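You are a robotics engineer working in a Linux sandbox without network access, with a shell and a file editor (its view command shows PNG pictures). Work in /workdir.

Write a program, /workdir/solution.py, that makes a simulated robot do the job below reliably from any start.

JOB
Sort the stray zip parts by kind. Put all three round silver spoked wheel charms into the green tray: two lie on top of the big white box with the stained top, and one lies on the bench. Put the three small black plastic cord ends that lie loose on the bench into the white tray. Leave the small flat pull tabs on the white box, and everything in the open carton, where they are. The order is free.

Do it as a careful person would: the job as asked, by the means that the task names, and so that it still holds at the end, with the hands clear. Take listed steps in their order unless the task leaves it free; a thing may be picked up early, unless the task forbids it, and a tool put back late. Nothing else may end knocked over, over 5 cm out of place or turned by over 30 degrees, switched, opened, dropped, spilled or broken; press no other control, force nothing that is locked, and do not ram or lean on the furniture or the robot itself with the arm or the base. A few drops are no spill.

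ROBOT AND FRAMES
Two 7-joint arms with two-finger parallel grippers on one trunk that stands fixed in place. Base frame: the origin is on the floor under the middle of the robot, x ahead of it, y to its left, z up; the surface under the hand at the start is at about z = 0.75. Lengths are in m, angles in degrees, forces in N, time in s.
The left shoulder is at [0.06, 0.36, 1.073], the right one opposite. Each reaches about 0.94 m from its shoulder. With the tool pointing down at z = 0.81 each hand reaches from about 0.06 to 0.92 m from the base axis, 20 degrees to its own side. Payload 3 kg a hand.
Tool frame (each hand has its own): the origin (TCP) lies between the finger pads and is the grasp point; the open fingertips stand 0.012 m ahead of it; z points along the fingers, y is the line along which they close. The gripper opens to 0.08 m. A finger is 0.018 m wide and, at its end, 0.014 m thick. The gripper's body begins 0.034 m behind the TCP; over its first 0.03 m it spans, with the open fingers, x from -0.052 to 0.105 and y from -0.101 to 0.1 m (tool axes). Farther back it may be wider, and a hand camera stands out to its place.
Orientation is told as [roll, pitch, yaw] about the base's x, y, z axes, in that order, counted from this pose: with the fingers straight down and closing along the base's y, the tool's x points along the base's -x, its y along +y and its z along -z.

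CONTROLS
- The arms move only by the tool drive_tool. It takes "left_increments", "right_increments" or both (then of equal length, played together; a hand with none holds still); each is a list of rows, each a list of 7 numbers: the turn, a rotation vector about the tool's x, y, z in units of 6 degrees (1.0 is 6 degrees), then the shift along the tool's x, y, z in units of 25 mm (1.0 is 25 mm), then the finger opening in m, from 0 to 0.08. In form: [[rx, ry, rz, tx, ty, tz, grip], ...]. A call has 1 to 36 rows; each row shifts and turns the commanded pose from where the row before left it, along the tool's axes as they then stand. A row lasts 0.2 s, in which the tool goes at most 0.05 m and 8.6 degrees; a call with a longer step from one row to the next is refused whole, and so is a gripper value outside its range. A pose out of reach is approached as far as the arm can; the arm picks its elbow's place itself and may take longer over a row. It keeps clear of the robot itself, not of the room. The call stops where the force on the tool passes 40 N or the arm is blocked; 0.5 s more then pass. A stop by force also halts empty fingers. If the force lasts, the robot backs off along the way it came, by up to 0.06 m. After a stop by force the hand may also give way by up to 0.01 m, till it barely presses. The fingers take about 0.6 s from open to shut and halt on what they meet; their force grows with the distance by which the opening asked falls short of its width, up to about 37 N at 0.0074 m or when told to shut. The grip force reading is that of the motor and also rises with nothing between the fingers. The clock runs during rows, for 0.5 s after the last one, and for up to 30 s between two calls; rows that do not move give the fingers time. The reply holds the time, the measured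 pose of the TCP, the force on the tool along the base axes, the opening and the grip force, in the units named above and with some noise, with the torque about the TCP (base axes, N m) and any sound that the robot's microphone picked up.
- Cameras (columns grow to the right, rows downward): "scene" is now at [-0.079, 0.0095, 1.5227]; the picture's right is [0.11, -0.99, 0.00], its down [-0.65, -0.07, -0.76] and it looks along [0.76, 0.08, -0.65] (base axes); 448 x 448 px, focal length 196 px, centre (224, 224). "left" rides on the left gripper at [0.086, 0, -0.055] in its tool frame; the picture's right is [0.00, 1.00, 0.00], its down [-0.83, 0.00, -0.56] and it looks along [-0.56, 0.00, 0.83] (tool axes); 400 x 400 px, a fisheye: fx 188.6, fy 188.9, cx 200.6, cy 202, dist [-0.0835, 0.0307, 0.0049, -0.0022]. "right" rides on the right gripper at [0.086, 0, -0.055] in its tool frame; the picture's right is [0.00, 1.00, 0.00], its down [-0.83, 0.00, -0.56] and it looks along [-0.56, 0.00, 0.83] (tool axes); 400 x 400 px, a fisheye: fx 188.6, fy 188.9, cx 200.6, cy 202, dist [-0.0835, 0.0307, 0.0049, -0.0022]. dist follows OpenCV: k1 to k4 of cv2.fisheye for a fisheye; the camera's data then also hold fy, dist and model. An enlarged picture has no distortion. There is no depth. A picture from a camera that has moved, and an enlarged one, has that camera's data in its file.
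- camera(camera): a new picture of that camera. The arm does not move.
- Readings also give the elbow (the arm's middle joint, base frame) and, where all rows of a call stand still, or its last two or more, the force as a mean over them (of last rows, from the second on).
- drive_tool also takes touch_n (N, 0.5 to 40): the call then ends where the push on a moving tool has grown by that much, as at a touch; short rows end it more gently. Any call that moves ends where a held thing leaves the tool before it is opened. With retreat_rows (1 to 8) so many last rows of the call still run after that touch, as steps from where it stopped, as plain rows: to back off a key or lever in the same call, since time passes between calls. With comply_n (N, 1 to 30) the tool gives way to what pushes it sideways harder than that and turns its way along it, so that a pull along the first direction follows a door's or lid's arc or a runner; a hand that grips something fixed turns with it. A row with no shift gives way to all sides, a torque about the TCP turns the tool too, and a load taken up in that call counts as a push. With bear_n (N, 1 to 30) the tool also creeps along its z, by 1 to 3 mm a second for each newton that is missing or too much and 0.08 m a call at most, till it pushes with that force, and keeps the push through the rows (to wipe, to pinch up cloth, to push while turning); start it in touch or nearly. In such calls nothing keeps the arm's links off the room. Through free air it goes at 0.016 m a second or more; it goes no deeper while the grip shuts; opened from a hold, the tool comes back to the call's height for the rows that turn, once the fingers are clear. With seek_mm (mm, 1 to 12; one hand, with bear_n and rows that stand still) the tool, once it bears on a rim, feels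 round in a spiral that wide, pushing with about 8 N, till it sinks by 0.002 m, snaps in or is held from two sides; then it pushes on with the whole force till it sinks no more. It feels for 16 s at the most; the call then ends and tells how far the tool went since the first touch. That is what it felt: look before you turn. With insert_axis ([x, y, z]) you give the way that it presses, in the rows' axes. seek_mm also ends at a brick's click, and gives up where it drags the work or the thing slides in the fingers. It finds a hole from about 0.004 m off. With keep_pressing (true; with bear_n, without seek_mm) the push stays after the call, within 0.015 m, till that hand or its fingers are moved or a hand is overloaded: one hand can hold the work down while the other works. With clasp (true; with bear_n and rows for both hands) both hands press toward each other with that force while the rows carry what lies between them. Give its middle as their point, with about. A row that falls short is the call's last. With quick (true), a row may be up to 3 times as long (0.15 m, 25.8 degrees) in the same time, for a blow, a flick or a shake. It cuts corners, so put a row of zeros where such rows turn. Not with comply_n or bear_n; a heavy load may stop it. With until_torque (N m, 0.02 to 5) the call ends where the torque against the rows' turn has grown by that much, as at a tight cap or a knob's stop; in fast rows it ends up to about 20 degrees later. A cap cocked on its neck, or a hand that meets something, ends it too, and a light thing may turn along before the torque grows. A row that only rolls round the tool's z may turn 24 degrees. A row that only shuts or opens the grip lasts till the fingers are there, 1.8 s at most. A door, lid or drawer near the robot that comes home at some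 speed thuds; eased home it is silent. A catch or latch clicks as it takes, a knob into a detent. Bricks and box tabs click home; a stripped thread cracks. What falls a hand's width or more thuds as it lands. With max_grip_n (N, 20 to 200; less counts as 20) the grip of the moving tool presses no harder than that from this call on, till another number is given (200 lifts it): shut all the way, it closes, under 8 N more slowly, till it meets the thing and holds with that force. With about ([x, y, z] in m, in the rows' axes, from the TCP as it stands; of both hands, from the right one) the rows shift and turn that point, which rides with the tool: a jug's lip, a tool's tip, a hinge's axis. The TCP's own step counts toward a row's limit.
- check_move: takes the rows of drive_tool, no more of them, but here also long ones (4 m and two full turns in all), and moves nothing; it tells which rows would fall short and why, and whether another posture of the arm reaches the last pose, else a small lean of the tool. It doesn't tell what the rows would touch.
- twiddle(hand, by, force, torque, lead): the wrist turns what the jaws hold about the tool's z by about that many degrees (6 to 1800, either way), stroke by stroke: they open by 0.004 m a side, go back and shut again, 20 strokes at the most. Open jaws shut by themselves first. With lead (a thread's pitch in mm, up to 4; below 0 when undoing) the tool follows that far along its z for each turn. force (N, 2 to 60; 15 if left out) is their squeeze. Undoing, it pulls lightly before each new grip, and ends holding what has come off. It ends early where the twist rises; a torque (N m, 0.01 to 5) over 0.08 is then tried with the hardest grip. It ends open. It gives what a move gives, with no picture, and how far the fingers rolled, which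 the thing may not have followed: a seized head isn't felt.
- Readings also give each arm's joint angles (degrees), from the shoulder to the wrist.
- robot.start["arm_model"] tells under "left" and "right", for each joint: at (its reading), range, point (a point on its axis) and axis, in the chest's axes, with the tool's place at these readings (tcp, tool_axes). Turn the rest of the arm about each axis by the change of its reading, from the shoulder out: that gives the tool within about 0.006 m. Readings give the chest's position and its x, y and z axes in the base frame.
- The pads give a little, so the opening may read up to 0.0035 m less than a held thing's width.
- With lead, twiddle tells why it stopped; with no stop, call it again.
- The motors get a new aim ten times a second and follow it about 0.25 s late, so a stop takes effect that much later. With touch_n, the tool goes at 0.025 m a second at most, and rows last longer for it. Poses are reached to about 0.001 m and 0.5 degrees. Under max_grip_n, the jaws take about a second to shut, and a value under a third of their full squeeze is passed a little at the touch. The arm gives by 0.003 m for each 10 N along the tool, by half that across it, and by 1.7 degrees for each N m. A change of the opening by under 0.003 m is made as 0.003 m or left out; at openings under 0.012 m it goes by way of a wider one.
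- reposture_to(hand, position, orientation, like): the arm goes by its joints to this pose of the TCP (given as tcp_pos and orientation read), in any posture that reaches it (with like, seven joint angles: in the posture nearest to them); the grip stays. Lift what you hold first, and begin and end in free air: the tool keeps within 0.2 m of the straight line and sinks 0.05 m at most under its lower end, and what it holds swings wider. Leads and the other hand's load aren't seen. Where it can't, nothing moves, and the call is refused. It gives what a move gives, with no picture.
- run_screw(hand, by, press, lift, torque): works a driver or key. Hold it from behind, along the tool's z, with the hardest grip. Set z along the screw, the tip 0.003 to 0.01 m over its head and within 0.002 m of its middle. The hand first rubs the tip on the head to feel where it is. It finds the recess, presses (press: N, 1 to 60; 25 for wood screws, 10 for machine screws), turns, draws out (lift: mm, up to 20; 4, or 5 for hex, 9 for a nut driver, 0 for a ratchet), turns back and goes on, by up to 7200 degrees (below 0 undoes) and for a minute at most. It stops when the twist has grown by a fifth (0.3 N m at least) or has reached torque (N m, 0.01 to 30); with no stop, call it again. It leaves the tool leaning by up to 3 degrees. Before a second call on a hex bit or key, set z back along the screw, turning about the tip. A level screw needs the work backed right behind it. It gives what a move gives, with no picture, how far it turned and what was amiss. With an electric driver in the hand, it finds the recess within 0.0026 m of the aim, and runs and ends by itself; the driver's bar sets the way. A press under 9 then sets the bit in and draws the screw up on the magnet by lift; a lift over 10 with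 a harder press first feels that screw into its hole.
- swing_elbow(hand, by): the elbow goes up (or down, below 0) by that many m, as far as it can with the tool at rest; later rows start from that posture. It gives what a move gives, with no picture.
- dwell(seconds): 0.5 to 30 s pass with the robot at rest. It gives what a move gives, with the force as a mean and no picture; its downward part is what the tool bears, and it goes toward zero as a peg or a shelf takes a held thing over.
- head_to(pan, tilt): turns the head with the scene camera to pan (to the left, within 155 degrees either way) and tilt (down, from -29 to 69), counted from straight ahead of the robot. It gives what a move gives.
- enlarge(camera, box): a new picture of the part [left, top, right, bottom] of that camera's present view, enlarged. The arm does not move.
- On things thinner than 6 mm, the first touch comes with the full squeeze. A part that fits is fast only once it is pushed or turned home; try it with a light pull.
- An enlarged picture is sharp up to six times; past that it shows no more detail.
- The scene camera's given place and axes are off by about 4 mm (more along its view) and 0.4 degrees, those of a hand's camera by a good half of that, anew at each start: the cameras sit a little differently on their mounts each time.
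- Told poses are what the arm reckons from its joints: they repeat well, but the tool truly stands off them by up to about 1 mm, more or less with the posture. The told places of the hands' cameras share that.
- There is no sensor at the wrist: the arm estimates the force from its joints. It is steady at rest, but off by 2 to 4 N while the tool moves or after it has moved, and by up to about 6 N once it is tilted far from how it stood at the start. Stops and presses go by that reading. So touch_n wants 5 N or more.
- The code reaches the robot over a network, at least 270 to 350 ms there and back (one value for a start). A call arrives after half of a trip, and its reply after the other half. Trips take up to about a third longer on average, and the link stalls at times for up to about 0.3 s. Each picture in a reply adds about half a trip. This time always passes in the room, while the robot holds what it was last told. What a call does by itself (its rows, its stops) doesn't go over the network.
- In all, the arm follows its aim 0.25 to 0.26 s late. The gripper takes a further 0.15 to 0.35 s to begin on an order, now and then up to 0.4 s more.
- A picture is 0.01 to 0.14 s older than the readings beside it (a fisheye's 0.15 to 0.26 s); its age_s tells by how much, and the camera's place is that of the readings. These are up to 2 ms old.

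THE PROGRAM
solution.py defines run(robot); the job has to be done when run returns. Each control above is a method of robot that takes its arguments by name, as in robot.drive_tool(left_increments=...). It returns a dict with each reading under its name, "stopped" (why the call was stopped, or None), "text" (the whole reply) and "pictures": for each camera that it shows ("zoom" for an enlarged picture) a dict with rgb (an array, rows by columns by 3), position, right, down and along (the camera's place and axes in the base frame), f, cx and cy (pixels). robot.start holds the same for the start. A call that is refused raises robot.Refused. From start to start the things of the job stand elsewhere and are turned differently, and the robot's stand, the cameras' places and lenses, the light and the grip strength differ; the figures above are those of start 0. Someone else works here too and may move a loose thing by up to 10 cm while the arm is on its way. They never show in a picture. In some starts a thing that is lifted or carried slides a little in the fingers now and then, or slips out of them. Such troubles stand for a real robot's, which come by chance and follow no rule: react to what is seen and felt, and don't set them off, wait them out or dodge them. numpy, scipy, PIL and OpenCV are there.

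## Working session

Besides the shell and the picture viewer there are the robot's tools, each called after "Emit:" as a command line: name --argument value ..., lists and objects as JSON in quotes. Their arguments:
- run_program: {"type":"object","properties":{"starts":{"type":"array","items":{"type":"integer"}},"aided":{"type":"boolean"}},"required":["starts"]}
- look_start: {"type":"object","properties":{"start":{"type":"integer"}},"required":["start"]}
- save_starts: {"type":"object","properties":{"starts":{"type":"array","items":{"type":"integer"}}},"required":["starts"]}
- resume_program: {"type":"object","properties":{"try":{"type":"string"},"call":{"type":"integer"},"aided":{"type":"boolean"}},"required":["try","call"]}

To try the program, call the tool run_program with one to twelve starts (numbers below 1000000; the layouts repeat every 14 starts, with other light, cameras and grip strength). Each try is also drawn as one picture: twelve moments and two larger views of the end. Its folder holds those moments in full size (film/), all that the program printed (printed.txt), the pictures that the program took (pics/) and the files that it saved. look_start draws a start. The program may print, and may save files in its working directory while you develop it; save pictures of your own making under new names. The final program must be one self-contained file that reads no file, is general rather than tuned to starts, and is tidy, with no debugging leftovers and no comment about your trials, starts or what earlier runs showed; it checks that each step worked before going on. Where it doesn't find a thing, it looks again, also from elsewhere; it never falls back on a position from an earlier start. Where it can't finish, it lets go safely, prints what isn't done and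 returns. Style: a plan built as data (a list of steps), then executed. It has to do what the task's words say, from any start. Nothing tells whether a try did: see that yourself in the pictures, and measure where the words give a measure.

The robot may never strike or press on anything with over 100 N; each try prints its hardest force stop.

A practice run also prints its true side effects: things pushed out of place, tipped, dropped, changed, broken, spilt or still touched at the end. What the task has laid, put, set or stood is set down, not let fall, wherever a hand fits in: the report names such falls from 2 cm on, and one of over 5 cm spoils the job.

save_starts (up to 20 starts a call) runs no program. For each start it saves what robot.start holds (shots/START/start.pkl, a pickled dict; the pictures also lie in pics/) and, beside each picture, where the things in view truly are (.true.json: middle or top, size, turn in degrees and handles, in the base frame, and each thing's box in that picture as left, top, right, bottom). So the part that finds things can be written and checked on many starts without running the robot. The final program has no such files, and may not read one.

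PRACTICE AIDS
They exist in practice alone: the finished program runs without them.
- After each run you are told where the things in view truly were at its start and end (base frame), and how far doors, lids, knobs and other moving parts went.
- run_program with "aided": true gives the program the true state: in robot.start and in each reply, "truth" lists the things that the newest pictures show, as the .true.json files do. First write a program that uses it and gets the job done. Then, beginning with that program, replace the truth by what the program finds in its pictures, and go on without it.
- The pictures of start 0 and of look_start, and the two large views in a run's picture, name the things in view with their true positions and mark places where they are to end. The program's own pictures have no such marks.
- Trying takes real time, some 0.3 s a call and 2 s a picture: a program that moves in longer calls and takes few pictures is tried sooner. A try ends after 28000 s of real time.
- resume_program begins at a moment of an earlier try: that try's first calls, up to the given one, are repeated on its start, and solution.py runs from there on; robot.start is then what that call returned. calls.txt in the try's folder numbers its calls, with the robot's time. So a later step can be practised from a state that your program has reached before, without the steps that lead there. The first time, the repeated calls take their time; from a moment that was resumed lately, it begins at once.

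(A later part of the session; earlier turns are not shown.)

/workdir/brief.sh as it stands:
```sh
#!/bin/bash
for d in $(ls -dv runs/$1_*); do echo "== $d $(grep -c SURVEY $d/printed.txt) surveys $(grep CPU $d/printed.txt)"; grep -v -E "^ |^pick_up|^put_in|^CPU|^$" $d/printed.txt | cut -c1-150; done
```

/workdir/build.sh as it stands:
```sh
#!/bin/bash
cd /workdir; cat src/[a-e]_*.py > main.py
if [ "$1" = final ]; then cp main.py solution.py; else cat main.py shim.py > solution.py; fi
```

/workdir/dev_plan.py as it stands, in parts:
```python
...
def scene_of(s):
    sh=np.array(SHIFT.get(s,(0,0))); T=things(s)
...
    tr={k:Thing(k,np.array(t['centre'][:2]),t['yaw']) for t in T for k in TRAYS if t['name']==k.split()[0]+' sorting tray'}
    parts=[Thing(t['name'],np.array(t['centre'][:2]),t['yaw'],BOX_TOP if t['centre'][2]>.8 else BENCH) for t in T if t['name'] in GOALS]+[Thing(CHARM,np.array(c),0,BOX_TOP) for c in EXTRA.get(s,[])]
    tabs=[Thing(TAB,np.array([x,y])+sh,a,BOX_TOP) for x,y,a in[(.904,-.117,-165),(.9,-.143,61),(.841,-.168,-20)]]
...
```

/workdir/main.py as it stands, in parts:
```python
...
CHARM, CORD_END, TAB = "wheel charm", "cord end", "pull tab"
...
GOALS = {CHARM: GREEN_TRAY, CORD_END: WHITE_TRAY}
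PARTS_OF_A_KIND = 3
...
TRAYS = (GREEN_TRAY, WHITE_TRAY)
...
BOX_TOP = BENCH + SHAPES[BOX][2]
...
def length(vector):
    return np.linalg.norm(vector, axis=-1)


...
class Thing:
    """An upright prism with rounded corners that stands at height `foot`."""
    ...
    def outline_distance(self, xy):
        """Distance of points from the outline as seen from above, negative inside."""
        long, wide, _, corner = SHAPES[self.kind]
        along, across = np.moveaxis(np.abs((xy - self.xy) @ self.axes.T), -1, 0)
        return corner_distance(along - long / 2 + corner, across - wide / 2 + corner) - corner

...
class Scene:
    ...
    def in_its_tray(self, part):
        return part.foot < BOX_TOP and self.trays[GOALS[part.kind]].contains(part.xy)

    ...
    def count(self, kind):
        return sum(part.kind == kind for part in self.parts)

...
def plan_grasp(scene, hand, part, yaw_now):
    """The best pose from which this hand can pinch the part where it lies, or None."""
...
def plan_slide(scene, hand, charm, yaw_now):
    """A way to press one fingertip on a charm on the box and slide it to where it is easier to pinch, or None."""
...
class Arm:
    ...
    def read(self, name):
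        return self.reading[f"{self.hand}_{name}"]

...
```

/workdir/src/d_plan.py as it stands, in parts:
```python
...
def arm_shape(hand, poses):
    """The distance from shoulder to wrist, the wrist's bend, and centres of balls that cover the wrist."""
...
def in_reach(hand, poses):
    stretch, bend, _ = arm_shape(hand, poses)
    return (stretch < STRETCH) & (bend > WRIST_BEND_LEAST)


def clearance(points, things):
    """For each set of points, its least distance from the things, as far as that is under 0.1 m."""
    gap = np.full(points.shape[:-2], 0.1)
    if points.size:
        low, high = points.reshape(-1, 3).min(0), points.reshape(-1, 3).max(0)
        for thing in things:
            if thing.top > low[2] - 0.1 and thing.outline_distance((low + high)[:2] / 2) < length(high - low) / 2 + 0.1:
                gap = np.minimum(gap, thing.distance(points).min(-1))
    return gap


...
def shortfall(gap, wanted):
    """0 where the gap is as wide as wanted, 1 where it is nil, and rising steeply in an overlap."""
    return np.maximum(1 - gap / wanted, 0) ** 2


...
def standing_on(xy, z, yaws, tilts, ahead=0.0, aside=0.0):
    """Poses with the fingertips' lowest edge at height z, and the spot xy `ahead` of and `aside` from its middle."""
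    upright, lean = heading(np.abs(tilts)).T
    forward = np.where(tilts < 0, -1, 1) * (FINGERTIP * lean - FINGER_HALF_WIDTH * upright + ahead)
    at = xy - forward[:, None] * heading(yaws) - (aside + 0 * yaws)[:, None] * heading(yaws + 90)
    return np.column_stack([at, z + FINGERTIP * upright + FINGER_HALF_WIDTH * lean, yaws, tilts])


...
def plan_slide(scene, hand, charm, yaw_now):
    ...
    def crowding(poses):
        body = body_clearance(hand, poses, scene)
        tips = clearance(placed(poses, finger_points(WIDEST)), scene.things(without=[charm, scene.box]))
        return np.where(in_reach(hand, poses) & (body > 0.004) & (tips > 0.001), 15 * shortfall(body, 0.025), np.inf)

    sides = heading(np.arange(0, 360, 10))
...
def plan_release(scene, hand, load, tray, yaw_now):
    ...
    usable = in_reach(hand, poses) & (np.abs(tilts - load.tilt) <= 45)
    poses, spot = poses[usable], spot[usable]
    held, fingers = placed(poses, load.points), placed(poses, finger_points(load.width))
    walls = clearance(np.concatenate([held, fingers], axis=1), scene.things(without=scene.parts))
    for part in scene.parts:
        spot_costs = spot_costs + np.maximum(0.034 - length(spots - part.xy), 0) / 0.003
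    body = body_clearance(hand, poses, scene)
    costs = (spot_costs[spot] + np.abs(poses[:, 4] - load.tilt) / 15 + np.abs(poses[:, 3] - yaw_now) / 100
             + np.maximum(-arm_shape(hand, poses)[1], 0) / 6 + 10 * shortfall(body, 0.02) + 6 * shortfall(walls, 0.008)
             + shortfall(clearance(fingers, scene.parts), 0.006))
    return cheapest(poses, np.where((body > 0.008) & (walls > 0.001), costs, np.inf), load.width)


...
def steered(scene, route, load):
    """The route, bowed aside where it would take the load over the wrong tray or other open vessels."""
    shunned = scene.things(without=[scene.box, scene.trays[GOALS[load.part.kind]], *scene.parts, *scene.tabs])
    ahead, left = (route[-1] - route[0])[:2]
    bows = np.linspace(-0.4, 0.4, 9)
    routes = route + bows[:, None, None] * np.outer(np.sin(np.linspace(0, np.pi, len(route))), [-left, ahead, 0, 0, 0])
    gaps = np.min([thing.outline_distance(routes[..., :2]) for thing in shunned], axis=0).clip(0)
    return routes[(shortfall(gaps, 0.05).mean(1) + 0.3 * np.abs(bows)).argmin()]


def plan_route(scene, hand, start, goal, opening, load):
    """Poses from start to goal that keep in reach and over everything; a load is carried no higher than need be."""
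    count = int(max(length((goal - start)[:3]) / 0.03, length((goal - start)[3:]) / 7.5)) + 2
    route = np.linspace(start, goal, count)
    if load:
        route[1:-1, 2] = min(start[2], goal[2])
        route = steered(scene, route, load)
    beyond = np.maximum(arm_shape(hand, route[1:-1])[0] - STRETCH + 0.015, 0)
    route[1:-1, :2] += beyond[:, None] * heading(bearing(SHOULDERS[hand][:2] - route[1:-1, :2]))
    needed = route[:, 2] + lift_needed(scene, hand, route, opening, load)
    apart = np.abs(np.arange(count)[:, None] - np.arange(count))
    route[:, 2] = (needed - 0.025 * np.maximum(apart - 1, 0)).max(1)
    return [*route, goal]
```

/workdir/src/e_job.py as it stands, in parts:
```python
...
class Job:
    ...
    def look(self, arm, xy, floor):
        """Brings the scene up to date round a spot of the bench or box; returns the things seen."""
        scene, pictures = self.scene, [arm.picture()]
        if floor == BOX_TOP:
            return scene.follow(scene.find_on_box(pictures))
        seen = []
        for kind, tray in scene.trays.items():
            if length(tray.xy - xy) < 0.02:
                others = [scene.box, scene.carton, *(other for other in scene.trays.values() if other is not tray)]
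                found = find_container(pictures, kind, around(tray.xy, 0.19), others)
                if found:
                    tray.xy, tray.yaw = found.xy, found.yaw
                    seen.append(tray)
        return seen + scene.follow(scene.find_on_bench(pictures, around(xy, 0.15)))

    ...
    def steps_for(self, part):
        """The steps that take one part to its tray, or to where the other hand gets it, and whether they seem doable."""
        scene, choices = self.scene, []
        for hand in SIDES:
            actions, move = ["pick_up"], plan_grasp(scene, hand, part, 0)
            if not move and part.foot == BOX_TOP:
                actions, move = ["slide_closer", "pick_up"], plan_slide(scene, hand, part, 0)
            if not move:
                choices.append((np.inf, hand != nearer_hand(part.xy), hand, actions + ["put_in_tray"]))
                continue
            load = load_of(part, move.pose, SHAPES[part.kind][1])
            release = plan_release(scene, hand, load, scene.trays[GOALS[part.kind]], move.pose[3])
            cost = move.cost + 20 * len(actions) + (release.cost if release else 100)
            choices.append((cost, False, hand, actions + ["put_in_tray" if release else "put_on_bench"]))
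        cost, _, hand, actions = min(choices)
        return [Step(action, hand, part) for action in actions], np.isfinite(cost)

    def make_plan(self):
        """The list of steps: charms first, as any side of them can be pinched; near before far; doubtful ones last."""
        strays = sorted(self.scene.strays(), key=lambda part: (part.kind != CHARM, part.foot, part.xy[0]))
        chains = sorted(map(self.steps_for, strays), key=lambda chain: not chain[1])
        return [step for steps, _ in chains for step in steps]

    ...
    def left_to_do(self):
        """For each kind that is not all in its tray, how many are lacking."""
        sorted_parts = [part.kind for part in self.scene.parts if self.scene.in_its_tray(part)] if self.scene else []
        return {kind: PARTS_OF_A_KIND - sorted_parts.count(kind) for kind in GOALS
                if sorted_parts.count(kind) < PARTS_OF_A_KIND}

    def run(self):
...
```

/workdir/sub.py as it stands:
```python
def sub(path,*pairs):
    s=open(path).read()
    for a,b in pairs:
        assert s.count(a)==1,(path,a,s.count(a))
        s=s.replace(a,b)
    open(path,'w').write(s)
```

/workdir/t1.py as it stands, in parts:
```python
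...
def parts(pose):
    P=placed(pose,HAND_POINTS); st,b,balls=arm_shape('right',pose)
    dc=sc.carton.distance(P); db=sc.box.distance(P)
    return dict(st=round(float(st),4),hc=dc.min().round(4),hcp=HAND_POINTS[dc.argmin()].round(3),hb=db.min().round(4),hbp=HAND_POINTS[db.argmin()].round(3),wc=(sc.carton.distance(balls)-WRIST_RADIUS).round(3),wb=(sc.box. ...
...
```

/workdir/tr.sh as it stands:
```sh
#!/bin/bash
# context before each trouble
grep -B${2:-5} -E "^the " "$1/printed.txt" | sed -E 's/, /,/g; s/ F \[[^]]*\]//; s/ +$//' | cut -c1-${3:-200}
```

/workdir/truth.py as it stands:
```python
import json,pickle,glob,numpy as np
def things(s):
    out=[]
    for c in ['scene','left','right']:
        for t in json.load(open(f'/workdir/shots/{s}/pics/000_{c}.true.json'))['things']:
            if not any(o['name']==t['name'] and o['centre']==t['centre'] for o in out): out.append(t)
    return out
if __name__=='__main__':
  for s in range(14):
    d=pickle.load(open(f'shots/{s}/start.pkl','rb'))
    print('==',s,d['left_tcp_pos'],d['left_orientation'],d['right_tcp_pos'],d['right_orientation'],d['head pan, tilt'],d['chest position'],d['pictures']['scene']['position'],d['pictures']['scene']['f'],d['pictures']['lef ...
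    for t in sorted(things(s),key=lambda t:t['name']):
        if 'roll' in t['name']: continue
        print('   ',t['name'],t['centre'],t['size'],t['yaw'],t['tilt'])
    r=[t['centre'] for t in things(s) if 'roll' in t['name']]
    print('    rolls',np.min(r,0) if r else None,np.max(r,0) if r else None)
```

```bash
cd /workdir && cat dev_plan.py; cat t14.py; ls shots
```

```text
import time,pickle,sys
from main import *
from truth import things
EXTRA={1:[(.892,-.026)],4:[(.905,-.127)],8:[(.911,.058)]}
SHIFT={4:(.05,0),10:(0,-.05),11:(0,-.05),12:(.05,-.05)}
def scene_of(s):
    sh=np.array(SHIFT.get(s,(0,0))); T=things(s)
    box=Thing(BOX,np.array([.871,-.049])+sh,-3); cart=Thing(CARTON,box.xy+np.array([.012,-.290])@box.axes,-3)
    tr={k:Thing(k,np.array(t['centre'][:2]),t['yaw']) for t in T for k in TRAYS if t['name']==k.split()[0]+' sorting tray'}
    parts=[Thing(t['name'],np.array(t['centre'][:2]),t['yaw'],BOX_TOP if t['centre'][2]>.8 else BENCH) for t in T if t['name'] in GOALS]+[Thing(CHARM,np.array(c),0,BOX_TOP) for c in EXTRA.get(s,[])]
    tabs=[Thing(TAB,np.array([x,y])+sh,a,BOX_TOP) for x,y,a in[(.904,-.117,-165),(.9,-.143,61),(.841,-.168,-20)]]
    return Scene(box,cart,tr,Thing(TUB,box.xy+np.array([-.228+.095,.264+.17])@box.axes,-3),parts,tabs)
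if __name__=='__main__':
  for s in map(int,sys.argv[1:]):
    j=Job.__new__(Job); j.scene=sc=scene_of(s); t0=time.time(); plan=j.make_plan(); print('==',s,round(time.time()-t0,1),'s',len(sc.parts),'parts',sum(p.action=='pick_up' for p in plan))
    for st in plan:
        p=st.part
        if st.action=='slide_closer':
            for i in range(4):
                if plan_grasp(sc,st.hand,p,0): break
                m=plan_slide(sc,st.hand,p,0)
                if not m: print('  NO SLIDE'); break
                print('  slide',p.xy.round(3),m.pose[3:].round(),m.shift.round(3),round(m.cost,1),body_clearance(st.hand,m.pose,sc).round(3)); p.xy=p.xy+m.shift
        if st.action=='pick_up':
            m=plan_grasp(sc,st.hand,p,0); ld=load_of(p,m.pose,SHAPES[p.kind][1]); sc.parts.remove(p)
            print('  ',st.hand[0],p.kind[:4],p.xy.round(3),m.pose[3:].round(),round(m.opening,3),round(m.cost,1),end=' -> ')
        if st.action.startswith('put'):
            tr=sc.trays[GOALS[p.kind]]; r=plan_release(sc,st.hand,ld,tr,m.pose[3]); p.xy=placed(r.pose,ld.points).mean(0)[:2]; p.foot=.754; sc.parts.append(p)
            a=m.pose+HOVER*UP; g=r.pose+.04*UP; rt=np.linspace(a,g,12); o=sc.trays[[k for k in TRAYS if k!=tr.kind][0]]; print('[%.3f>%.3f]'%(o.outline_distance(rt[:,:2]).min(),o.outline_distance(steered(sc,rt,ld)[:,:2]).min()),((p.xy-tr.xy)@tr.axes.T).round(3),r.pose[3:].round(),round(r.cost,1))
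from dev_plan import *
from multiprocessing import Pool
def one(i):
    rng=np.random.default_rng(i); sc=scene_of(6); p=[p for p in sc.parts if p.xy[0]>.93][0]
    e=rng.normal(0,.003,2); p.xy=p.xy+e
    for t in sc.tabs: t.xy=t.xy+e+rng.normal(0,.001,2)
    d=rng.normal(0,.003,2); sc.box.xy=sc.box.xy+d; sc.carton.xy=sc.carton.xy+d
    out=[]
    for k in range(5):
        if plan_grasp(sc,'right',p,180): return out+['ok']
        m=plan_slide(sc,'right',p,180)
        if not m: return out+['FAIL',(e*1000).round(),(d*1000).round()]
        out.append((m.pose[3:].round().tolist(),m.shift.round(3).tolist(),round(float(body_clearance('right',m.pose,sc)),3))); p.xy=p.xy+m.shift
    return out+['LONG']
if __name__=='__main__':
    with Pool(2) as p:
        for r in p.map(one,range(60)):
            if len(r)>3 or str(r[-1])!='ok': print(*r)
0
1
10
11
12
13
2
3
4
5
6
7
8
9
```

```bash
cd /workdir && cat > t18.py <<'E'
from dev_plan import *
for s in range(14):
    sc=scene_of(s)
    print(s,'box',[ (p.xy-sc.box.xy).round(3).tolist() for p in sc.parts if p.foot==BOX_TOP],'trays',[t.xy.round(2).tolist() for t in sc.trays.values()],'bench',[p.xy.round(2).tolist() for p in sc.parts if p.foot<BOX_TOP])
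E
python t18.py; python - <<'E'
import ast,re
s=open('/workdir/main.py').read(); t=ast.parse(s)
names=set()
for n in ast.walk(t):
    if isinstance(n,(ast.FunctionDef,ast.ClassDef)): names.add(n.name)
    if isinstance(n,ast.Name) and isinstance(n.ctx,ast.Store): names.add(n.id)
    if isinstance(n,ast.alias): names.add(n.asname or n.name)
print([n for n in names if len(re.findall(r'\b'+re.escape(n)+r'\b',s))<2])
E
```

```text
0 box [[-0.036, -0.001], [0.028, 0.05]] trays [[0.5, 0.14], [0.52, -0.22]] bench [[0.52, 0.26], [0.6, 0.2], [0.61, -0.05], [0.63, -0.0]]
1 box [[0.036, 0.13], [0.021, 0.023]] trays [[0.5, 0.21], [0.56, -0.22]] bench [[0.61, 0.26], [0.64, -0.08], [0.53, 0.03], [0.61, 0.11]]
2 box [[-0.101, -0.073], [0.05, -0.023]] trays [[0.57, 0.14], [0.61, -0.14]] bench [[0.57, 0.04], [0.62, 0.0], [0.55, -0.03], [0.65, -0.06]]
3 box [[-0.1, -0.088], [-0.023, -0.081]] trays [[0.5, 0.3], [0.5, -0.09]] bench [[0.63, 0.18], [0.61, -0.12], [0.52, 0.1], [0.65, 0.05]]
4 box [[-0.054, 0.056], [-0.016, -0.078]] trays [[0.56, 0.21], [0.63, -0.14]] bench [[0.7, -0.08], [0.59, 0.08], [0.61, 0.0], [0.63, 0.04]]
5 box [[-0.088, 0.082], [-0.092, 0.004]] trays [[0.56, 0.22], [0.61, -0.22]] bench [[0.65, -0.08], [0.57, 0.08], [0.64, -0.04], [0.62, 0.01]]
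6 box [[0.075, -0.099], [-0.092, -0.055]] trays [[0.51, 0.2], [0.58, -0.23]] bench [[0.63, 0.09], [0.53, 0.1], [0.56, 0.07], [0.52, -0.01]]
7 box [[0.015, 0.036], [-0.093, 0.108]] trays [[0.53, 0.27], [0.52, -0.04]] bench [[0.62, -0.09], [0.61, -0.24], [0.65, -0.0], [0.6, 0.12]]
8 box [[-0.035, -0.011], [0.04, 0.107]] trays [[0.51, 0.19], [0.5, -0.17]] bench [[0.64, -0.01], [0.61, 0.11], [0.65, -0.06], [0.56, -0.02]]
9 box [[-0.086, -0.058], [-0.037, 0.018]] trays [[0.5, 0.16], [0.57, -0.26]] bench [[0.61, -0.16], [0.54, -0.15], [0.54, 0.06], [0.64, 0.08]]
10 box [[0.021, 0.01], [-0.052, 0.09]] trays [[0.53, 0.24], [0.63, -0.1]] bench [[0.5, -0.18], [0.52, -0.02], [0.62, -0.2], [0.56, 0.02]]
11 box [[0.011, 0.127], [0.011, -0.019]] trays [[0.56, 0.24], [0.51, -0.04]] bench [[0.62, 0.09], [0.55, 0.06], [0.64, -0.0], [0.59, -0.12]]
12 box [[-0.056, 0.128], [-0.019, -0.064]] trays [[0.6, 0.16], [0.56, -0.3]] bench [[0.6, -0.08], [0.57, 0.08]]
13 box [[-0.013, 0.06], [-0.099, 0.048]] trays [[0.52, 0.15], [0.62, -0.12]] bench [[0.51, 0.06], [0.62, 0.08], [0.61, 0.19], [0.57, 0.27]]
[]
```

```bash
cd /workdir && cat > t19.py <<'E'
from dev_plan import *
from multiprocessing import Pool
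def one(a):
    s,x,y=a; sc=scene_of(s); sc.parts=[p for p in sc.parts if p.foot<BOX_TOP]
    p=Thing(CHARM,sc.box.xy+np.array([x,y])@sc.box.axes,0,BOX_TOP)
    if min(t.outline_distance(p.xy) for t in sc.tabs)<0.021: return 't'
    sc.parts.append(p); j=Job.__new__(Job); j.scene=sc
    steps,ok=j.steps_for(p)
    if not ok: return 'X'
    h=steps[0].hand
    for k in range(5):
        if plan_grasp(sc,h,p,0): return '.' if k==0 else str(k)
        m=plan_slide(sc,h,p,0)
        if not m: return 'x'
        p.xy=p.xy+m.shift
    return 'L'
if __name__=='__main__':
    xs=np.arange(.1,-.101,-.025); ys=np.arange(.13,-.131,-.026)
    for s in(0,4,12):
        with Pool(2) as P: R=P.map(one,[(s,x,y) for x in xs for y in ys])
        print(s,ys.round(2))
        for i,x in enumerate(xs): print('%6.3f'%x,' '.join(R[i*len(ys):(i+1)*len(ys)]))
E
time python t19.py
```

```text
0 [ 0.13  0.1   0.08  0.05  0.03  0.   -0.03 -0.05 -0.08 -0.1  -0.13]
 0.100 X X X X X X X X X X X
 0.075 1 1 1 X 1 1 1 1 2 3 X
 0.050 . 1 1 1 1 1 . t t t X
 0.025 . . . . . . . t t t 1
 0.000 . . . . . . . . 1 t t
-0.025 . . . . . . . . . t t
-0.050 . . . . . . . . . t t
-0.075 . . . . . . . . . 1 .
-0.100 . . . . . . . . . . 1
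4 [ 0.13  0.1   0.08  0.05  0.03  0.   -0.03 -0.05 -0.08 -0.1  -0.13]
 0.100 X X X X X X X X X X X
 0.075 X X X X X X X X X X X
 0.050 X X X X X X X t t t X
 0.025 1 1 1 X 1 1 1 t t t X
 0.000 . 1 1 1 1 1 . 1 1 t t
-0.025 . . . . . . . . 1 t t
-0.050 . . . . . . . . 1 t t
-0.075 . . . . . . . . . 1 1
-0.100 . . . . . . . . . 1 1
12 [ 0.13  0.1   0.08  0.05  0.03  0.   -0.03 -0.05 -0.08 -0.1  -0.13]
 0.100 X X X X X X X X X X X
 0.075 X X X X X X X X X X X
 0.050 X X X X X 1 1 t t t X
 0.025 1 X 1 1 1 1 1 t t t X
 0.000 1 1 1 1 . . . . 1 t t
-0.025 . . . . . . . . . t t
-0.050 . . . . . . . . . t t
-0.075 . . . . . . . . . . 1
-0.100 . . . . . . . . . . .
real	5m21.351s
user	8m47.385s
sys	1m23.515s
```

```bash
cd /workdir && python - <<'E'
from sub import sub
sub('src/d_plan.py',
('''        for thing in things:
            if thing.top > low[2] - 0.1 and thing.outline_distance((low + high)[:2] / 2) < length(high - low) / 2 + 0.1:
''','''        middle, radius = (low + high)[:2] / 2, length(high - low) / 2
        for thing in things:
            if thing.top > low[2] - 0.1 and thing.outline_distance(middle) < radius + 0.1:
'''),
('''"""Poses with the fingertips' lowest edge at height z, and the spot xy `ahead` of and `aside` from its middle."""''',
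 '''"""Poses with the fingertips' lowest edge at height z, and xy `ahead` of and `aside` from its middle."""'''),
('''        return np.where(in_reach(hand, poses) & (body > 0.004) & (tips > 0.001), 15 * shortfall(body, 0.025), np.inf)
''','''        possible = in_reach(hand, poses) & (body > 0.004) & (tips > 0.001)
        return np.where(possible, 15 * shortfall(body, 0.025), np.inf)
'''),
('''             + np.maximum(-arm_shape(hand, poses)[1], 0) / 6 + 10 * shortfall(body, 0.02) + 6 * shortfall(walls, 0.008)
             + shortfall(clearance(fingers, scene.parts), 0.006))
''','''             + np.maximum(-arm_shape(hand, poses)[1], 0) / 6 + 10 * shortfall(body, 0.02)
             + 6 * shortfall(walls, 0.008) + shortfall(clearance(fingers, scene.parts), 0.006))
'''),
('''    routes = route + bows[:, None, None] * np.outer(np.sin(np.linspace(0, np.pi, len(route))), [-left, ahead, 0, 0, 0])
''','''    arc = np.outer(np.sin(np.linspace(0, np.pi, len(route))), [-left, ahead, 0, 0, 0])
    routes = route + bows[:, None, None] * arc
'''),
('''"""Poses from start to goal that keep in reach and over everything; a load is carried no higher than need be."""''',
 '''"""Poses from start to goal that keep in reach and over everything; a load is carried low."""'''))
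sub('src/e_job.py',
('''                others = [scene.box, scene.carton, *(other for other in scene.trays.values() if other is not tray)]
''','''                others = [scene.box, scene.carton, *(scene.trays[other] for other in TRAYS if other != kind)]
'''),
('''"""The steps that take one part to its tray, or to where the other hand gets it, and whether they seem doable."""''',
 '''"""The steps that take a part to its tray, or to where the other hand gets it, and if they seem doable."""'''),
('''"""The list of steps: charms first, as any side of them can be pinched; near before far; doubtful ones last."""''',
 '''"""The list of steps: charms before cord ends, near before far, and the doubtful ones last."""'''),
('''        sorted_parts = [part.kind for part in self.scene.parts if self.scene.in_its_tray(part)] if self.scene else []
        return {kind: PARTS_OF_A_KIND - sorted_parts.count(kind) for kind in GOALS
                if sorted_parts.count(kind) < PARTS_OF_A_KIND}
''','''        parts = self.scene.parts if self.scene else []
        home = [part.kind for part in parts if self.scene.in_its_tray(part)]
        return {kind: PARTS_OF_A_KIND - home.count(kind) for kind in GOALS if home.count(kind) < PARTS_OF_A_KIND}
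'''))
E
./build.sh; awk 'length>115{print FILENAME":"FNR": "length}' src/*.py; python -c "import solution"
```

```text
src/e_job.py:243: 116
```

Emit:
run_program --starts '[56,57,58,59,60,63,64,65,66,67,68,69]' --aided true

```text
start 56: the program ran to its end; ended at 354 s after 138 calls; force stops 0; side effects: none; picture: runs/014_start56/film.png
truly, at the start (base frame, m): green sorting tray middle [0.495, 0.142, 0.763], turned -135.0 degrees; wheel charm middle [0.899, 0.001, 0.842], turned 89.0 degrees; wheel charm middle [0.52, 0.259, 0.752], turned 36.0 degrees; cord end middle [0.602, 0.198, 0.755], turned -153.0 degrees; white sorting tray middle [0.515, -0.223, 0.763], turned 151.0 degrees; cord end middle [0.609, -0.048, 0.755], turned 15.0 degrees; cord end middle [0.631, -0.005, 0.755], turned 156.0 degrees; zip pull tab middle [0.841, -0.168, 0.841], turned -20.0 degrees; long zip puller middle [0.804, -0.352, 0.768], turned 25.0 degrees; zip pull tab middle [0.9, -0.143, 0.841], turned 61.0 degrees; teardrop zip puller middle [0.811, -0.386, 0.762], turned 80.0 degrees; teardrop zip puller middle [0.851, -0.324, 0.764], turned -12.0 degrees; zip pull tab middle [0.841, -0.35, 0.766], turned 32.0 degrees; open parts carton middle [0.877, -0.333, 0.822], turned -90.0 degrees; zip pull tab middle [0.809, -0.424, 0.766], turned -115.0 degrees; teardrop zip puller middle [0.889, -0.282, 0.764], turned -110.0 degrees
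truly, at the end (base frame, m): wheel charm middle [0.52, 0.162, 0.756], turned -108.0 degrees; green sorting tray middle [0.495, 0.142, 0.763], turned -135.0 degrees; wheel charm middle [0.474, 0.154, 0.756], turned -156.0 degrees; wheel charm middle [0.477, 0.119, 0.756], turned -38.0 degrees; cord end middle [0.488, -0.207, 0.759], turned 166.0 degrees; white sorting tray middle [0.515, -0.223, 0.763], turned 151.0 degrees; cord end middle [0.542, -0.24, 0.759], turned -14.0 degrees; cord end middle [0.513, -0.225, 0.759], turned 151.0 degrees

start 57: the program ran to its end; ended at 330 s after 133 calls; force stops 0; side effects: none; picture: runs/014_start57/film.png
truly, at the start (base frame, m): wheel charm middle [0.907, 0.081, 0.842], turned 130.0 degrees; green sorting tray middle [0.503, 0.21, 0.763], turned 4.0 degrees; wheel charm middle [0.892, -0.026, 0.842], turned 28.0 degrees; wheel charm middle [0.607, 0.255, 0.752], turned 89.0 degrees; cord end middle [0.64, -0.082, 0.755], turned -141.0 degrees; white sorting tray middle [0.56, -0.22, 0.763], turned -45.0 degrees; cord end middle [0.532, 0.03, 0.755], turned -69.0 degrees; cord end middle [0.61, 0.107, 0.755], turned -138.0 degrees; zip pull tab middle [0.841, -0.168, 0.841], turned -20.0 degrees; zip pull tab middle [0.9, -0.143, 0.841], turned 61.0 degrees; zip pull tab middle [0.82, -0.252, 0.766], turned 130.0 degrees; roll of small bags middle [0.72, 0.332, 0.773], turned 4.0 degrees; zip pull tab middle [0.904, -0.117, 0.841], turned -165.0 degrees; zip pull tab middle [0.813, -0.273, 0.763], turned -141.0 degrees; roll of small bags middle [0.723, 0.297, 0.773], turned 4.0 degrees; roll of small bags middle [0.714, 0.34, 0.761], turned 4.0 degrees
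truly, at the end (base frame, m): wheel charm middle [0.507, 0.208, 0.758], turned -167.0 degrees; green sorting tray middle [0.504, 0.21, 0.763], turned 4.0 degrees; wheel charm middle [0.472, 0.206, 0.756], turned 14.0 degrees; wheel charm middle [0.536, 0.217, 0.756], turned 91.0 degrees; cord end middle [0.546, -0.23, 0.759], turned -134.0 degrees; white sorting tray middle [0.56, -0.221, 0.763], turned -45.0 degrees; cord end middle [0.542, -0.201, 0.759], turned -60.0 degrees

start 58: the program ran to its end; ended at 374 s after 148 calls; force stops 0; side effects: none; picture: runs/014_start58/film.png
truly, at the start (base frame, m): wheel charm middle [0.77, -0.122, 0.842], turned -176.0 degrees; green sorting tray middle [0.567, 0.138, 0.763], turned 5.0 degrees; wheel charm middle [0.921, -0.072, 0.842], turned 68.0 degrees; wheel charm middle [0.573, 0.044, 0.752], turned 17.0 degrees; cord end middle [0.619, 0.004, 0.755], turned 175.0 degrees; white sorting tray middle [0.607, -0.143, 0.763], turned -173.0 degrees; cord end middle [0.552, -0.034, 0.755], turned 13.0 degrees; cord end middle [0.65, -0.064, 0.755], turned 170.0 degrees; open parts carton middle [0.877, -0.333, 0.822], turned -90.0 degrees; roll of small bags middle [0.725, 0.263, 0.773], turned 4.0 degrees; roll of small bags middle [0.726, 0.246, 0.773], turned 4.0 degrees; roll of small bags middle [0.723, 0.297, 0.773], turned 4.0 degrees; roll of small bags middle [0.72, 0.254, 0.761], turned 4.0 degrees; roll of small bags middle [0.72, 0.332, 0.773], turned 4.0 degrees; roll of small bags middle [0.722, 0.237, 0.761], turned 4.0 degrees; roll of small bags middle [0.722, 0.272, 0.761], turned 4.0 degrees
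truly, at the end (base frame, m): wheel charm middle [0.603, 0.142, 0.756], turned -103.0 degrees; green sorting tray middle [0.568, 0.138, 0.763], turned 5.0 degrees; wheel charm middle [0.567, 0.138, 0.758], turned 30.0 degrees; wheel charm middle [0.535, 0.137, 0.756], turned 77.0 degrees; cord end middle [0.638, -0.141, 0.759], turned 172.0 degrees; white sorting tray middle [0.607, -0.143, 0.763], turned -173.0 degrees; cord end middle [0.574, -0.146, 0.759], turned 7.0 degrees; cord end middle [0.605, -0.144, 0.759], turned 99.0 degrees
truly, parts that move: tape reel turns from 0 (shut) to 360 (open) degrees: -0 at the start, -0 to -0 on the way, -0 at the end

start 59: the program ran to its end; ended at 354 s after 147 calls; force stops 0; side effects: none; picture: runs/014_start59/film.png
truly, at the start (base frame, m): wheel charm middle [0.771, -0.137, 0.842], turned -62.0 degrees; green sorting tray middle [0.496, 0.304, 0.763], turned 132.0 degrees; wheel charm middle [0.848, -0.13, 0.842], turned -98.0 degrees; wheel charm middle [0.628, 0.176, 0.752], turned 153.0 degrees; cord end middle [0.613, -0.116, 0.755], turned 15.0 degrees; white sorting tray middle [0.501, -0.092, 0.763], turned -91.0 degrees; cord end middle [0.516, 0.095, 0.755], turned 125.0 degrees; cord end middle [0.652, 0.052, 0.755], turned 42.0 degrees; roll of small bags middle [0.726, 0.246, 0.773], turned 4.0 degrees; roll of small bags middle [0.725, 0.263, 0.773], turned 4.0 degrees; roll of small bags middle [0.723, 0.297, 0.773], turned 4.0 degrees; roll of small bags middle [0.722, 0.237, 0.761], turned 4.0 degrees; roll of small bags middle [0.72, 0.254, 0.761], turned 4.0 degrees; zip pull tab middle [0.841, -0.168, 0.841], turned -20.0 degrees; roll of small bags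 middle [0.722, 0.272, 0.761], turned 4.0 degrees; roll of small bags middle [0.72, 0.332, 0.773], turned 4.0 degrees
truly, at the end (base frame, m): wheel charm middle [0.517, 0.285, 0.756], turned 148.0 degrees; green sorting tray middle [0.496, 0.304, 0.763], turned 132.0 degrees; wheel charm middle [0.486, 0.294, 0.758], turned -29.0 degrees; wheel charm middle [0.48, 0.322, 0.756], turned 94.0 degrees; cord end middle [0.502, -0.119, 0.759], turned 74.0 degrees; white sorting tray middle [0.501, -0.092, 0.763], turned -91.0 degrees; cord end middle [0.503, -0.065, 0.759], turned 104.0 degrees; cord end middle [0.485, -0.092, 0.759], turned 0.0 degrees

start 60: the program ran to its end; ended at 347 s after 140 calls; force stops 0; side effects: none; picture: runs/014_start60/film.png
truly, at the start (base frame, m): wheel charm middle [0.867, 0.007, 0.842], turned 94.0 degrees; green sorting tray middle [0.556, 0.211, 0.763], turned -72.0 degrees; wheel charm middle [0.905, -0.127, 0.842], turned 180.0 degrees; wheel charm middle [0.703, -0.082, 0.752], turned -95.0 degrees; cord end middle [0.59, 0.077, 0.755], turned -98.0 degrees; white sorting tray middle [0.626, -0.145, 0.763], turned 90.0 degrees; cord end middle [0.611, 0.003, 0.755], turned -114.0 degrees; cord end middle [0.627, 0.042, 0.755], turned -156.0 degrees; roll of small bags middle [0.776, 0.246, 0.773], turned 4.0 degrees; roll of small bags middle [0.775, 0.263, 0.773], turned 4.0 degrees; roll of small bags middle [0.772, 0.237, 0.761], turned 4.0 degrees; roll of small bags middle [0.77, 0.254, 0.761], turned 4.0 degrees; roll of small bags middle [0.773, 0.297, 0.773], turned 4.0 degrees; roll of small bags middle [0.772, 0.272, 0.761], turned 4.0 degrees; roll of small bags middle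 [0.773, 0.289, 0.761], turned 4.0 degrees; roll of small bags middle [0.77, 0.332, 0.773], turned 4.0 degrees
truly, at the end (base frame, m): wheel charm middle [0.543, 0.245, 0.756], turned -142.0 degrees; green sorting tray middle [0.555, 0.211, 0.763], turned -71.0 degrees; wheel charm middle [0.544, 0.207, 0.756], turned 163.0 degrees; wheel charm middle [0.568, 0.181, 0.756], turned -179.0 degrees; cord end middle [0.627, -0.177, 0.759], turned -105.0 degrees; white sorting tray middle [0.626, -0.145, 0.763], turned 90.0 degrees; cord end middle [0.627, -0.115, 0.759], turned -105.0 degrees; cord end middle [0.607, -0.146, 0.759], turned -165.0 degrees

start 63: the program ran to its end; ended at 443 s after 175 calls; force stops 0; side effects: none; picture: runs/014_start63/film.png
truly, at the start (base frame, m): wheel charm middle [0.886, -0.013, 0.842], turned -60.0 degrees; green sorting tray middle [0.533, 0.27, 0.763], turned -98.0 degrees; wheel charm middle [0.778, 0.059, 0.842], turned -78.0 degrees; wheel charm middle [0.62, -0.087, 0.752], turned 45.0 degrees; cord end middle [0.612, -0.237, 0.755], turned -45.0 degrees; white sorting tray middle [0.516, -0.043, 0.763], turned 74.0 degrees; cord end middle [0.654, -0.001, 0.755], turned 124.0 degrees; cord end middle [0.6, 0.124, 0.755], turned 26.0 degrees; roll of small bags middle [0.726, 0.246, 0.773], turned 4.0 degrees; roll of small bags middle [0.725, 0.264, 0.773], turned 4.0 degrees; roll of small bags middle [0.72, 0.255, 0.761], turned 4.0 degrees; roll of small bags middle [0.722, 0.237, 0.761], turned 4.0 degrees; roll of small bags middle [0.723, 0.298, 0.773], turned 4.0 degrees; roll of small bags middle [0.722, 0.272, 0.761], turned 4.0 degrees; roll of small bags middle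 [0.723, 0.289, 0.761], turned 4.0 degrees; roll of small bags middle [0.72, 0.332, 0.773], turned 4.0 degrees
truly, at the end (base frame, m): wheel charm middle [0.516, 0.274, 0.758], turned -80.0 degrees; green sorting tray middle [0.533, 0.27, 0.763], turned -98.0 degrees; wheel charm middle [0.54, 0.3, 0.756], turned -177.0 degrees; wheel charm middle [0.526, 0.243, 0.756], turned -119.0 degrees; cord end middle [0.505, -0.08, 0.759], turned 58.0 degrees; white sorting tray middle [0.516, -0.043, 0.763], turned 74.0 degrees; cord end middle [0.532, -0.061, 0.759], turned 165.0 degrees; cord end middle [0.525, -0.02, 0.759], turned -92.0 degrees
truly, parts that move: tape reel turns from 0 (shut) to 360 (open) degrees: -0 at the start, -0 to -0 on the way, -0 at the end

start 64: the program ran to its end; ended at 349 s after 144 calls; force stops 0; side effects: none; picture: runs/014_start64/film.png
truly, at the start (base frame, m): green sorting tray middle [0.511, 0.187, 0.763], turned 108.0 degrees; wheel charm middle [0.836, -0.06, 0.842], turned -38.0 degrees; wheel charm middle [0.641, -0.008, 0.752], turned -35.0 degrees; cord end middle [0.606, 0.106, 0.755], turned -41.0 degrees; white sorting tray middle [0.497, -0.174, 0.763], turned -49.0 degrees; cord end middle [0.649, -0.055, 0.755], turned 99.0 degrees; cord end middle [0.558, -0.016, 0.755], turned -156.0 degrees; roll of small bags middle [0.726, 0.246, 0.773], turned 4.0 degrees; roll of small bags middle [0.725, 0.263, 0.773], turned 4.0 degrees; roll of small bags middle [0.723, 0.297, 0.773], turned 4.0 degrees; roll of small bags middle [0.72, 0.254, 0.761], turned 4.0 degrees; roll of small bags middle [0.722, 0.237, 0.761], turned 4.0 degrees; roll of small bags middle [0.722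, 0.272, 0.761], turned 4.0 degrees; roll of small bags middle [0.72, 0.332, 0.773], turned 4.0 degrees; roll of small bags middle [0.723, 0.289, 0.761], turned 4.0 degrees; roll of small bags middle [0.72, 0.306, 0.761], turned 4.0 degrees
truly, at the end (base frame, m): wheel charm middle [0.513, 0.187, 0.758], turned 63.0 degrees; green sorting tray middle [0.511, 0.187, 0.763], turned 108.0 degrees; wheel charm middle [0.499, 0.22, 0.756], turned 73.0 degrees; wheel charm middle [0.522, 0.158, 0.756], turned -74.0 degrees; cord end middle [0.478, -0.152, 0.759], turned -49.0 degrees; white sorting tray middle [0.497, -0.175, 0.763], turned -48.0 degrees; cord end middle [0.483, -0.187, 0.759], turned 42.0 degrees; cord end middle [0.518, -0.195, 0.759], turned 147.0 degrees

start 65: the program ran to its end; ended at 330 s after 133 calls; force stops 0; side effects: none; picture: runs/014_start65/film.png
truly, at the start (base frame, m): wheel charm middle [0.785, -0.107, 0.842], turned -30.0 degrees; green sorting tray middle [0.499, 0.164, 0.763], turned 141.0 degrees; wheel charm middle [0.834, -0.031, 0.842], turned -169.0 degrees; wheel charm middle [0.613, -0.157, 0.752], turned 168.0 degrees; cord end middle [0.536, -0.151, 0.755], turned -6.0 degrees; white sorting tray middle [0.57, -0.26, 0.763], turned 161.0 degrees; cord end middle [0.542, 0.065, 0.755], turned -43.0 degrees; cord end middle [0.643, 0.077, 0.755], turned 121.0 degrees; roll of small bags middle [0.726, 0.246, 0.773], turned 4.0 degrees; roll of small bags middle [0.725, 0.263, 0.773], turned 4.0 degrees; roll of small bags middle [0.722, 0.237, 0.761], turned 4.0 degrees; roll of small bags middle [0.72, 0.254, 0.761], turned 4.0 degrees; roll of small bags middle [0.722, 0.272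, 0.761], turned 4.0 degrees; roll of small bags middle [0.723, 0.297, 0.773], turned 4.0 degrees; flat zip bag middle [0.76, 0.147, 0.75], its own corners [[0.784, 0.158, 0.75], [0.758, 0.173, 0.75], [0.737, 0.137, 0.75], [0.763, 0.122, 0.75]], 100% lying open; roll of small bags middle [0.723, 0.289, 0.761], turned 4.0 degrees
truly, at the end (base frame, m): wheel charm middle [0.524, 0.145, 0.756], turned 16.0 degrees; green sorting tray middle [0.499, 0.164, 0.763], turned 141.0 degrees; wheel charm middle [0.511, 0.18, 0.756], turned -140.0 degrees; wheel charm middle [0.476, 0.179, 0.756], turned 132.0 degrees; cord end middle [0.54, -0.25, 0.759], turned -4.0 degrees; white sorting tray middle [0.57, -0.26, 0.763], turned 161.0 degrees; cord end middle [0.61, -0.274, 0.759], turned -50.0 degrees; cord end middle [0.568, -0.268, 0.759], turned 116.0 degrees

start 66: the program ran to its end; ended at 344 s after 141 calls; force stops 0; side effects: none; picture: runs/014_start66/film.png
truly, at the start (base frame, m): wheel charm middle [0.892, -0.089, 0.842], turned -46.0 degrees; green sorting tray middle [0.533, 0.243, 0.763], turned -53.0 degrees; wheel charm middle [0.819, -0.009, 0.842], turned -7.0 degrees; wheel charm middle [0.499, -0.185, 0.752], turned -19.0 degrees; cord end middle [0.515, -0.02, 0.755], turned -46.0 degrees; white sorting tray middle [0.626, -0.097, 0.763], turned 125.0 degrees; cord end middle [0.622, -0.197, 0.755], turned -36.0 degrees; cord end middle [0.56, 0.015, 0.755], turned -20.0 degrees; roll of small bags middle [0.723, 0.247, 0.773], turned 4.0 degrees; roll of small bags middle [0.72, 0.282, 0.773], turned 4.0 degrees; roll of small bags middle [0.725, 0.213, 0.773], turned 4.0 degrees; roll of small bags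 middle [0.726, 0.196, 0.773], turned 4.0 degrees; roll of small bags middle [0.716, 0.273, 0.761], turned 4.0 degrees; roll of small bags middle [0.72, 0.256, 0.761], turned 4.0 degrees; roll of small bags middle [0.714, 0.29, 0.761], turned 4.0 degrees; roll of small bags middle [0.723, 0.239, 0.761], turned 4.0 degrees
truly, at the end (base frame, m): wheel charm middle [0.546, 0.251, 0.756], turned -35.0 degrees; green sorting tray middle [0.533, 0.243, 0.763], turned -53.0 degrees; wheel charm middle [0.552, 0.215, 0.756], turned -16.0 degrees; wheel charm middle [0.514, 0.264, 0.756], turned -74.0 degrees; cord end middle [0.606, -0.072, 0.759], turned -40.0 degrees; white sorting tray middle [0.626, -0.097, 0.763], turned 125.0 degrees; cord end middle [0.635, -0.091, 0.759], turned 5.0 degrees; cord end middle [0.644, -0.126, 0.759], turned -41.0 degrees
truly, parts that move: tape reel turns from 0 (shut) to 360 (open) degrees: -0 at the start, -0 to -0 on the way, -0 at the end

start 67: the program ran to its end; ended at 435 s after 171 calls; force stops 0; side effects: none; picture: runs/014_start67/film.png
truly, at the start (base frame, m): wheel charm middle [0.882, 0.028, 0.842], turned -98.0 degrees; green sorting tray middle [0.558, 0.243, 0.763], turned 75.0 degrees; wheel charm middle [0.882, -0.118, 0.842], turned 158.0 degrees; wheel charm middle [0.621, 0.09, 0.752], turned -136.0 degrees; cord end middle [0.547, 0.064, 0.755], turned 23.0 degrees; white sorting tray middle [0.513, -0.039, 0.763], turned 87.0 degrees; cord end middle [0.642, -0.004, 0.755], turned -62.0 degrees; cord end middle [0.59, -0.12, 0.755], turned -20.0 degrees; roll of small bags middle [0.723, 0.247, 0.773], turned 4.0 degrees; roll of small bags middle [0.725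, 0.213, 0.773], turned 4.0 degrees; roll of small bags middle [0.726, 0.196, 0.773], turned 4.0 degrees; roll of small bags middle [0.72, 0.282, 0.773], turned 4.0 degrees; roll of small bags middle [0.72, 0.204, 0.761], turned 4.0 degrees; roll of small bags middle [0.722, 0.222, 0.761], turned 4.0 degrees; roll of small bags middle [0.716, 0.273, 0.761], turned 4.0 degrees; roll of small bags middle [0.722, 0.187, 0.761], turned 4.0 degrees
truly, at the end (base frame, m): wheel charm middle [0.539, 0.233, 0.759], turned -88.0 degrees; green sorting tray middle [0.558, 0.243, 0.763], turned 75.0 degrees; wheel charm middle [0.56, 0.257, 0.756], turned 163.0 degrees; wheel charm middle [0.553, 0.216, 0.756], turned -98.0 degrees; cord end middle [0.518, -0.008, 0.759], turned -78.0 degrees; white sorting tray middle [0.514, -0.039, 0.763], turned 87.0 degrees; cord end middle [0.53, -0.04, 0.759], turned -18.0 degrees; cord end middle [0.511, -0.071, 0.759], turned -78.0 degrees
truly, parts that move: tape reel turns from 0 (shut) to 360 (open) degrees: -0 at the start, -0 to -0 on the way, -0 at the end

start 68: the program ran to its end; ended at 301 s after 132 calls; force stops 0; side effects: none; picture: runs/014_start68/film.png
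truly, at the start (base frame, m): wheel charm middle [0.865, 0.029, 0.842], turned 60.0 degrees; green sorting tray middle [0.598, 0.164, 0.763], turned -169.0 degrees; wheel charm middle [0.902, -0.163, 0.842], turned 170.0 degrees; wheel charm middle [0.596, -0.076, 0.752], turned 15.0 degrees; white sorting tray middle [0.559, -0.299, 0.763], turned 11.0 degrees; cord end middle [0.692, -0.133, 0.755], turned -160.0 degrees; cord end middle [0.57, 0.077, 0.755], turned -110.0 degrees; long zip puller middle [0.854, -0.402, 0.768], turned 25.0 degrees; roll of small bags middle [0.776, 0.196, 0.773], turned 4.0 degrees; open parts carton middle [0.927, -0.383, 0.822], turned -90.0 degrees; roll of small bags middle [0.775, 0.214, 0.773], turned 4.0 degrees; roll of small bags middle [0.773, 0.248, 0.773], turned 4.0 degrees; roll of small bags middle [0.772, 0.187, 0.761], turned 4.0 degrees; roll of small bags middle [0.77, 0.205, 0.761], turned 4.0 degrees; roll of small bags middle [0.772, 0.222, 0.761], turned 4.0 degrees; roll of small bags middle [0.77, 0.282, 0.773], turned 4.0 degrees
truly, at the end (base frame, m): wheel charm middle [0.568, 0.157, 0.756], turned 82.0 degrees; green sorting tray middle [0.598, 0.163, 0.763], turned -169.0 degrees; wheel charm middle [0.593, 0.181, 0.756], turned 150.0 degrees; wheel charm middle [0.628, 0.168, 0.756], turned 22.0 degrees; cord end middle [0.526, -0.303, 0.759], turned -4.0 degrees; white sorting tray middle [0.559, -0.298, 0.763], turned 11.0 degrees; cord end middle [0.557, -0.297, 0.759], turned -155.0 degrees; cord end middle [0.588, -0.291, 0.759], turned -154.0 degrees

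start 69: the program ran to its end; ended at 349 s after 138 calls; force stops 0; side effects: none; picture: runs/014_start69/film.png
truly, at the start (base frame, m): green sorting tray middle [0.52, 0.147, 0.763], turned -179.0 degrees; wheel charm middle [0.772, -0.001, 0.842], turned -98.0 degrees; wheel charm middle [0.512, 0.055, 0.752], turned 52.0 degrees; cord end middle [0.621, 0.08, 0.755], turned 54.0 degrees; white sorting tray middle [0.616, -0.121, 0.763], turned -12.0 degrees; cord end middle [0.608, 0.193, 0.755], turned -59.0 degrees; cord end middle [0.57, 0.268, 0.755], turned 108.0 degrees; zip pull tab middle [0.841, -0.168, 0.841], turned -20.0 degrees; long zip puller middle [0.804, -0.352, 0.768], turned 25.0 degrees; roll of small bags middle [0.723, 0.297, 0.773], turned 4.0 degrees; roll of small bags middle [0.725, 0.263, 0.773], turned 4.0 degrees; roll of small bags middle [0.726, 0.246, 0.773], turned 4.0 degrees; roll of small bags middle [0.72, 0.332, 0.773], turned 4.0 degrees; roll of small bags middle [0.72, 0.254, 0.761], turned 4.0 degrees; roll of small bags middle [0.716, 0.323, 0.761], turned 4.0 degrees; roll of small bags middle [0.722, 0.272, 0.761], turned 4.0 degrees
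truly, at the end (base frame, m): wheel charm middle [0.52, 0.148, 0.759], turned 10.0 degrees; green sorting tray middle [0.52, 0.147, 0.763], turned -179.0 degrees; wheel charm middle [0.489, 0.15, 0.756], turned -102.0 degrees; wheel charm middle [0.553, 0.148, 0.756], turned 0.0 degrees; cord end middle [0.616, -0.131, 0.759], turned -11.0 degrees; white sorting tray middle [0.618, -0.122, 0.763], turned -12.0 degrees; cord end middle [0.648, -0.124, 0.759], turned -104.0 degrees; cord end middle [0.586, -0.116, 0.759], turned 77.0 degrees
```

```bash
cd /workdir; ./brief.sh 014; for s in 57 63 67; do echo == $s; ./tr.sh runs/014_start$s 4 260; done; grep -h "parts" runs/014_start57/printed.txt | tail -1
```

```text
== runs/014_start56 3 surveys CPU 116 WALL 709
the left arm was stopped in row 19 (left hand): the held thing left the tool; the commanded pose is now the measured one
the wheel charm slipped out of the left hand
done: the charms are in the green tray and the cord ends in the white tray
== runs/014_start57 2 surveys CPU 94 WALL 687
done: the charms are in the green tray and the cord ends in the white tray
== runs/014_start58 3 surveys CPU 133 WALL 783
the right hand has no clear way to the wheel charm
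done: the charms are in the green tray and the cord ends in the white tray
== runs/014_start59 2 surveys CPU 112 WALL 757
slide_closer: wheel charm, left hand
done: the charms are in the green tray and the cord ends in the white tray
== runs/014_start60 2 surveys CPU 120 WALL 734
slide_closer: wheel charm, right hand
done: the charms are in the green tray and the cord ends in the white tray
== runs/014_start63 3 surveys CPU 145 WALL 835
the green tray is seen in another place each time
done: the charms are in the green tray and the cord ends in the white tray
== runs/014_start64 2 surveys CPU 108 WALL 746
done: the charms are in the green tray and the cord ends in the white tray
== runs/014_start65 2 surveys CPU 104 WALL 703
done: the charms are in the green tray and the cord ends in the white tray
== runs/014_start66 2 surveys CPU 109 WALL 712
done: the charms are in the green tray and the cord ends in the white tray
== runs/014_start67 4 surveys CPU 142 WALL 823
the jaws did not close on the wheel charm
the wheel charm is not to be seen in the green tray
done: the charms are in the green tray and the cord ends in the white tray
== runs/014_start68 2 surveys CPU 95 WALL 662
done: the charms are in the green tray and the cord ends in the white tray
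== runs/014_start69 2 surveys CPU 109 WALL 740
done: the charms are in the green tray and the cord ends in the white tray
== 57
== 63
   #26 t81.1 r 4 - [0.4901,0.3073,0.8083] [-0.1,4.2,131.1] w 0.0322 e -0.083 q [59,71,-1,43,-3,67,-72]
  LOOK #27 2.1s [0.5279 0.2639] [('greeny',0.5324,0.2774,80,0.75,0.92)]
   #28 t86.2 r 4 - [0.4856,0.3125,0.8074] [-0.1,7.6,143.6] w 0.0322 e -0.079 q [60,72,-1,42,-7,67,-81]
  LOOK #29 2.2s [0.5324 0.2774] [('greeny',0.5269,0.2639,84,0.75,0.92)]
the green tray is seen in another place each time
== 67
   #58 t162.6 l 11 T [0.8772,0.0328,0.8551] [0.2,-28.0,-45.9] w 0.0486 e 0.253 q [17,75,9,38,6,42,-32] stopped in row 8 (left hand): touch
   #59 t165.2 l 2 - [0.8772,0.0327,0.8549] [-0.3,-28.1,-45.7] w 0.0007 e 0.253 q [17,76,9,37,6,43,-32]
   #60 t167.0 l 2 - [0.8773,0.0326,0.8551] [-0.3,-28.1,-45.7] w 0.0494 e 0.253 q [17,76,9,37,6,43,-32]
   #61 t168.4 l 2 - [0.8769,0.0328,0.8899] [0.1,-27.8,-45.8] w 0.0494 e 0.255 q [16,70,9,42,6,44,-32]
the jaws did not close on the wheel charm
--
   #89 t246.2 l 4 - [0.5412,0.2332,0.8181] [-0.1,12.4,164.6] w 0.0362 e 0.381 q [-16,22,24,142,-46,9,-146]
   #90 t247.9 l swing - [0.5413,0.2332,0.818] [0.0,12.4,164.6] w 0.0362 e 0.35 q [-2,20,12,144,-27,6,-160]
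   #91 t249.8 l 5 - [0.5004,0.2569,0.8702] [-0.1,11.8,166.9] w 0.0362 e 0.352 q [-16,5,27,154,-11,10,-172]
  LOOK #92 1.8s [0.557  0.2435] [('greeny',0.5595,0.244,75,0.75,0.89),('wheelm',0.5615,0.2574,0,0.754,0.67),('wheelm',0.5529,0.2166,0,0.754,0.7)]
the wheel charm is not to be seen in the green tray
   parts [('cord d', 0.5895, -0.2418, 153, 0.754, 0.73), ('cord d', 0.5484, -0.2026, 127, 0.754, 0.71), ('wheelm', 0.511, 0.2091, 0, 0.754, 0.69), ('cord d', 0.5526, -0.2316, -142, 0.754, 0.64), ('wheelm', 0.5394, 0.2168, 0, 0.754, 0.6), ('wheelm', 0.4728, 0.2048, 0, 0.754, 0.56)]
```

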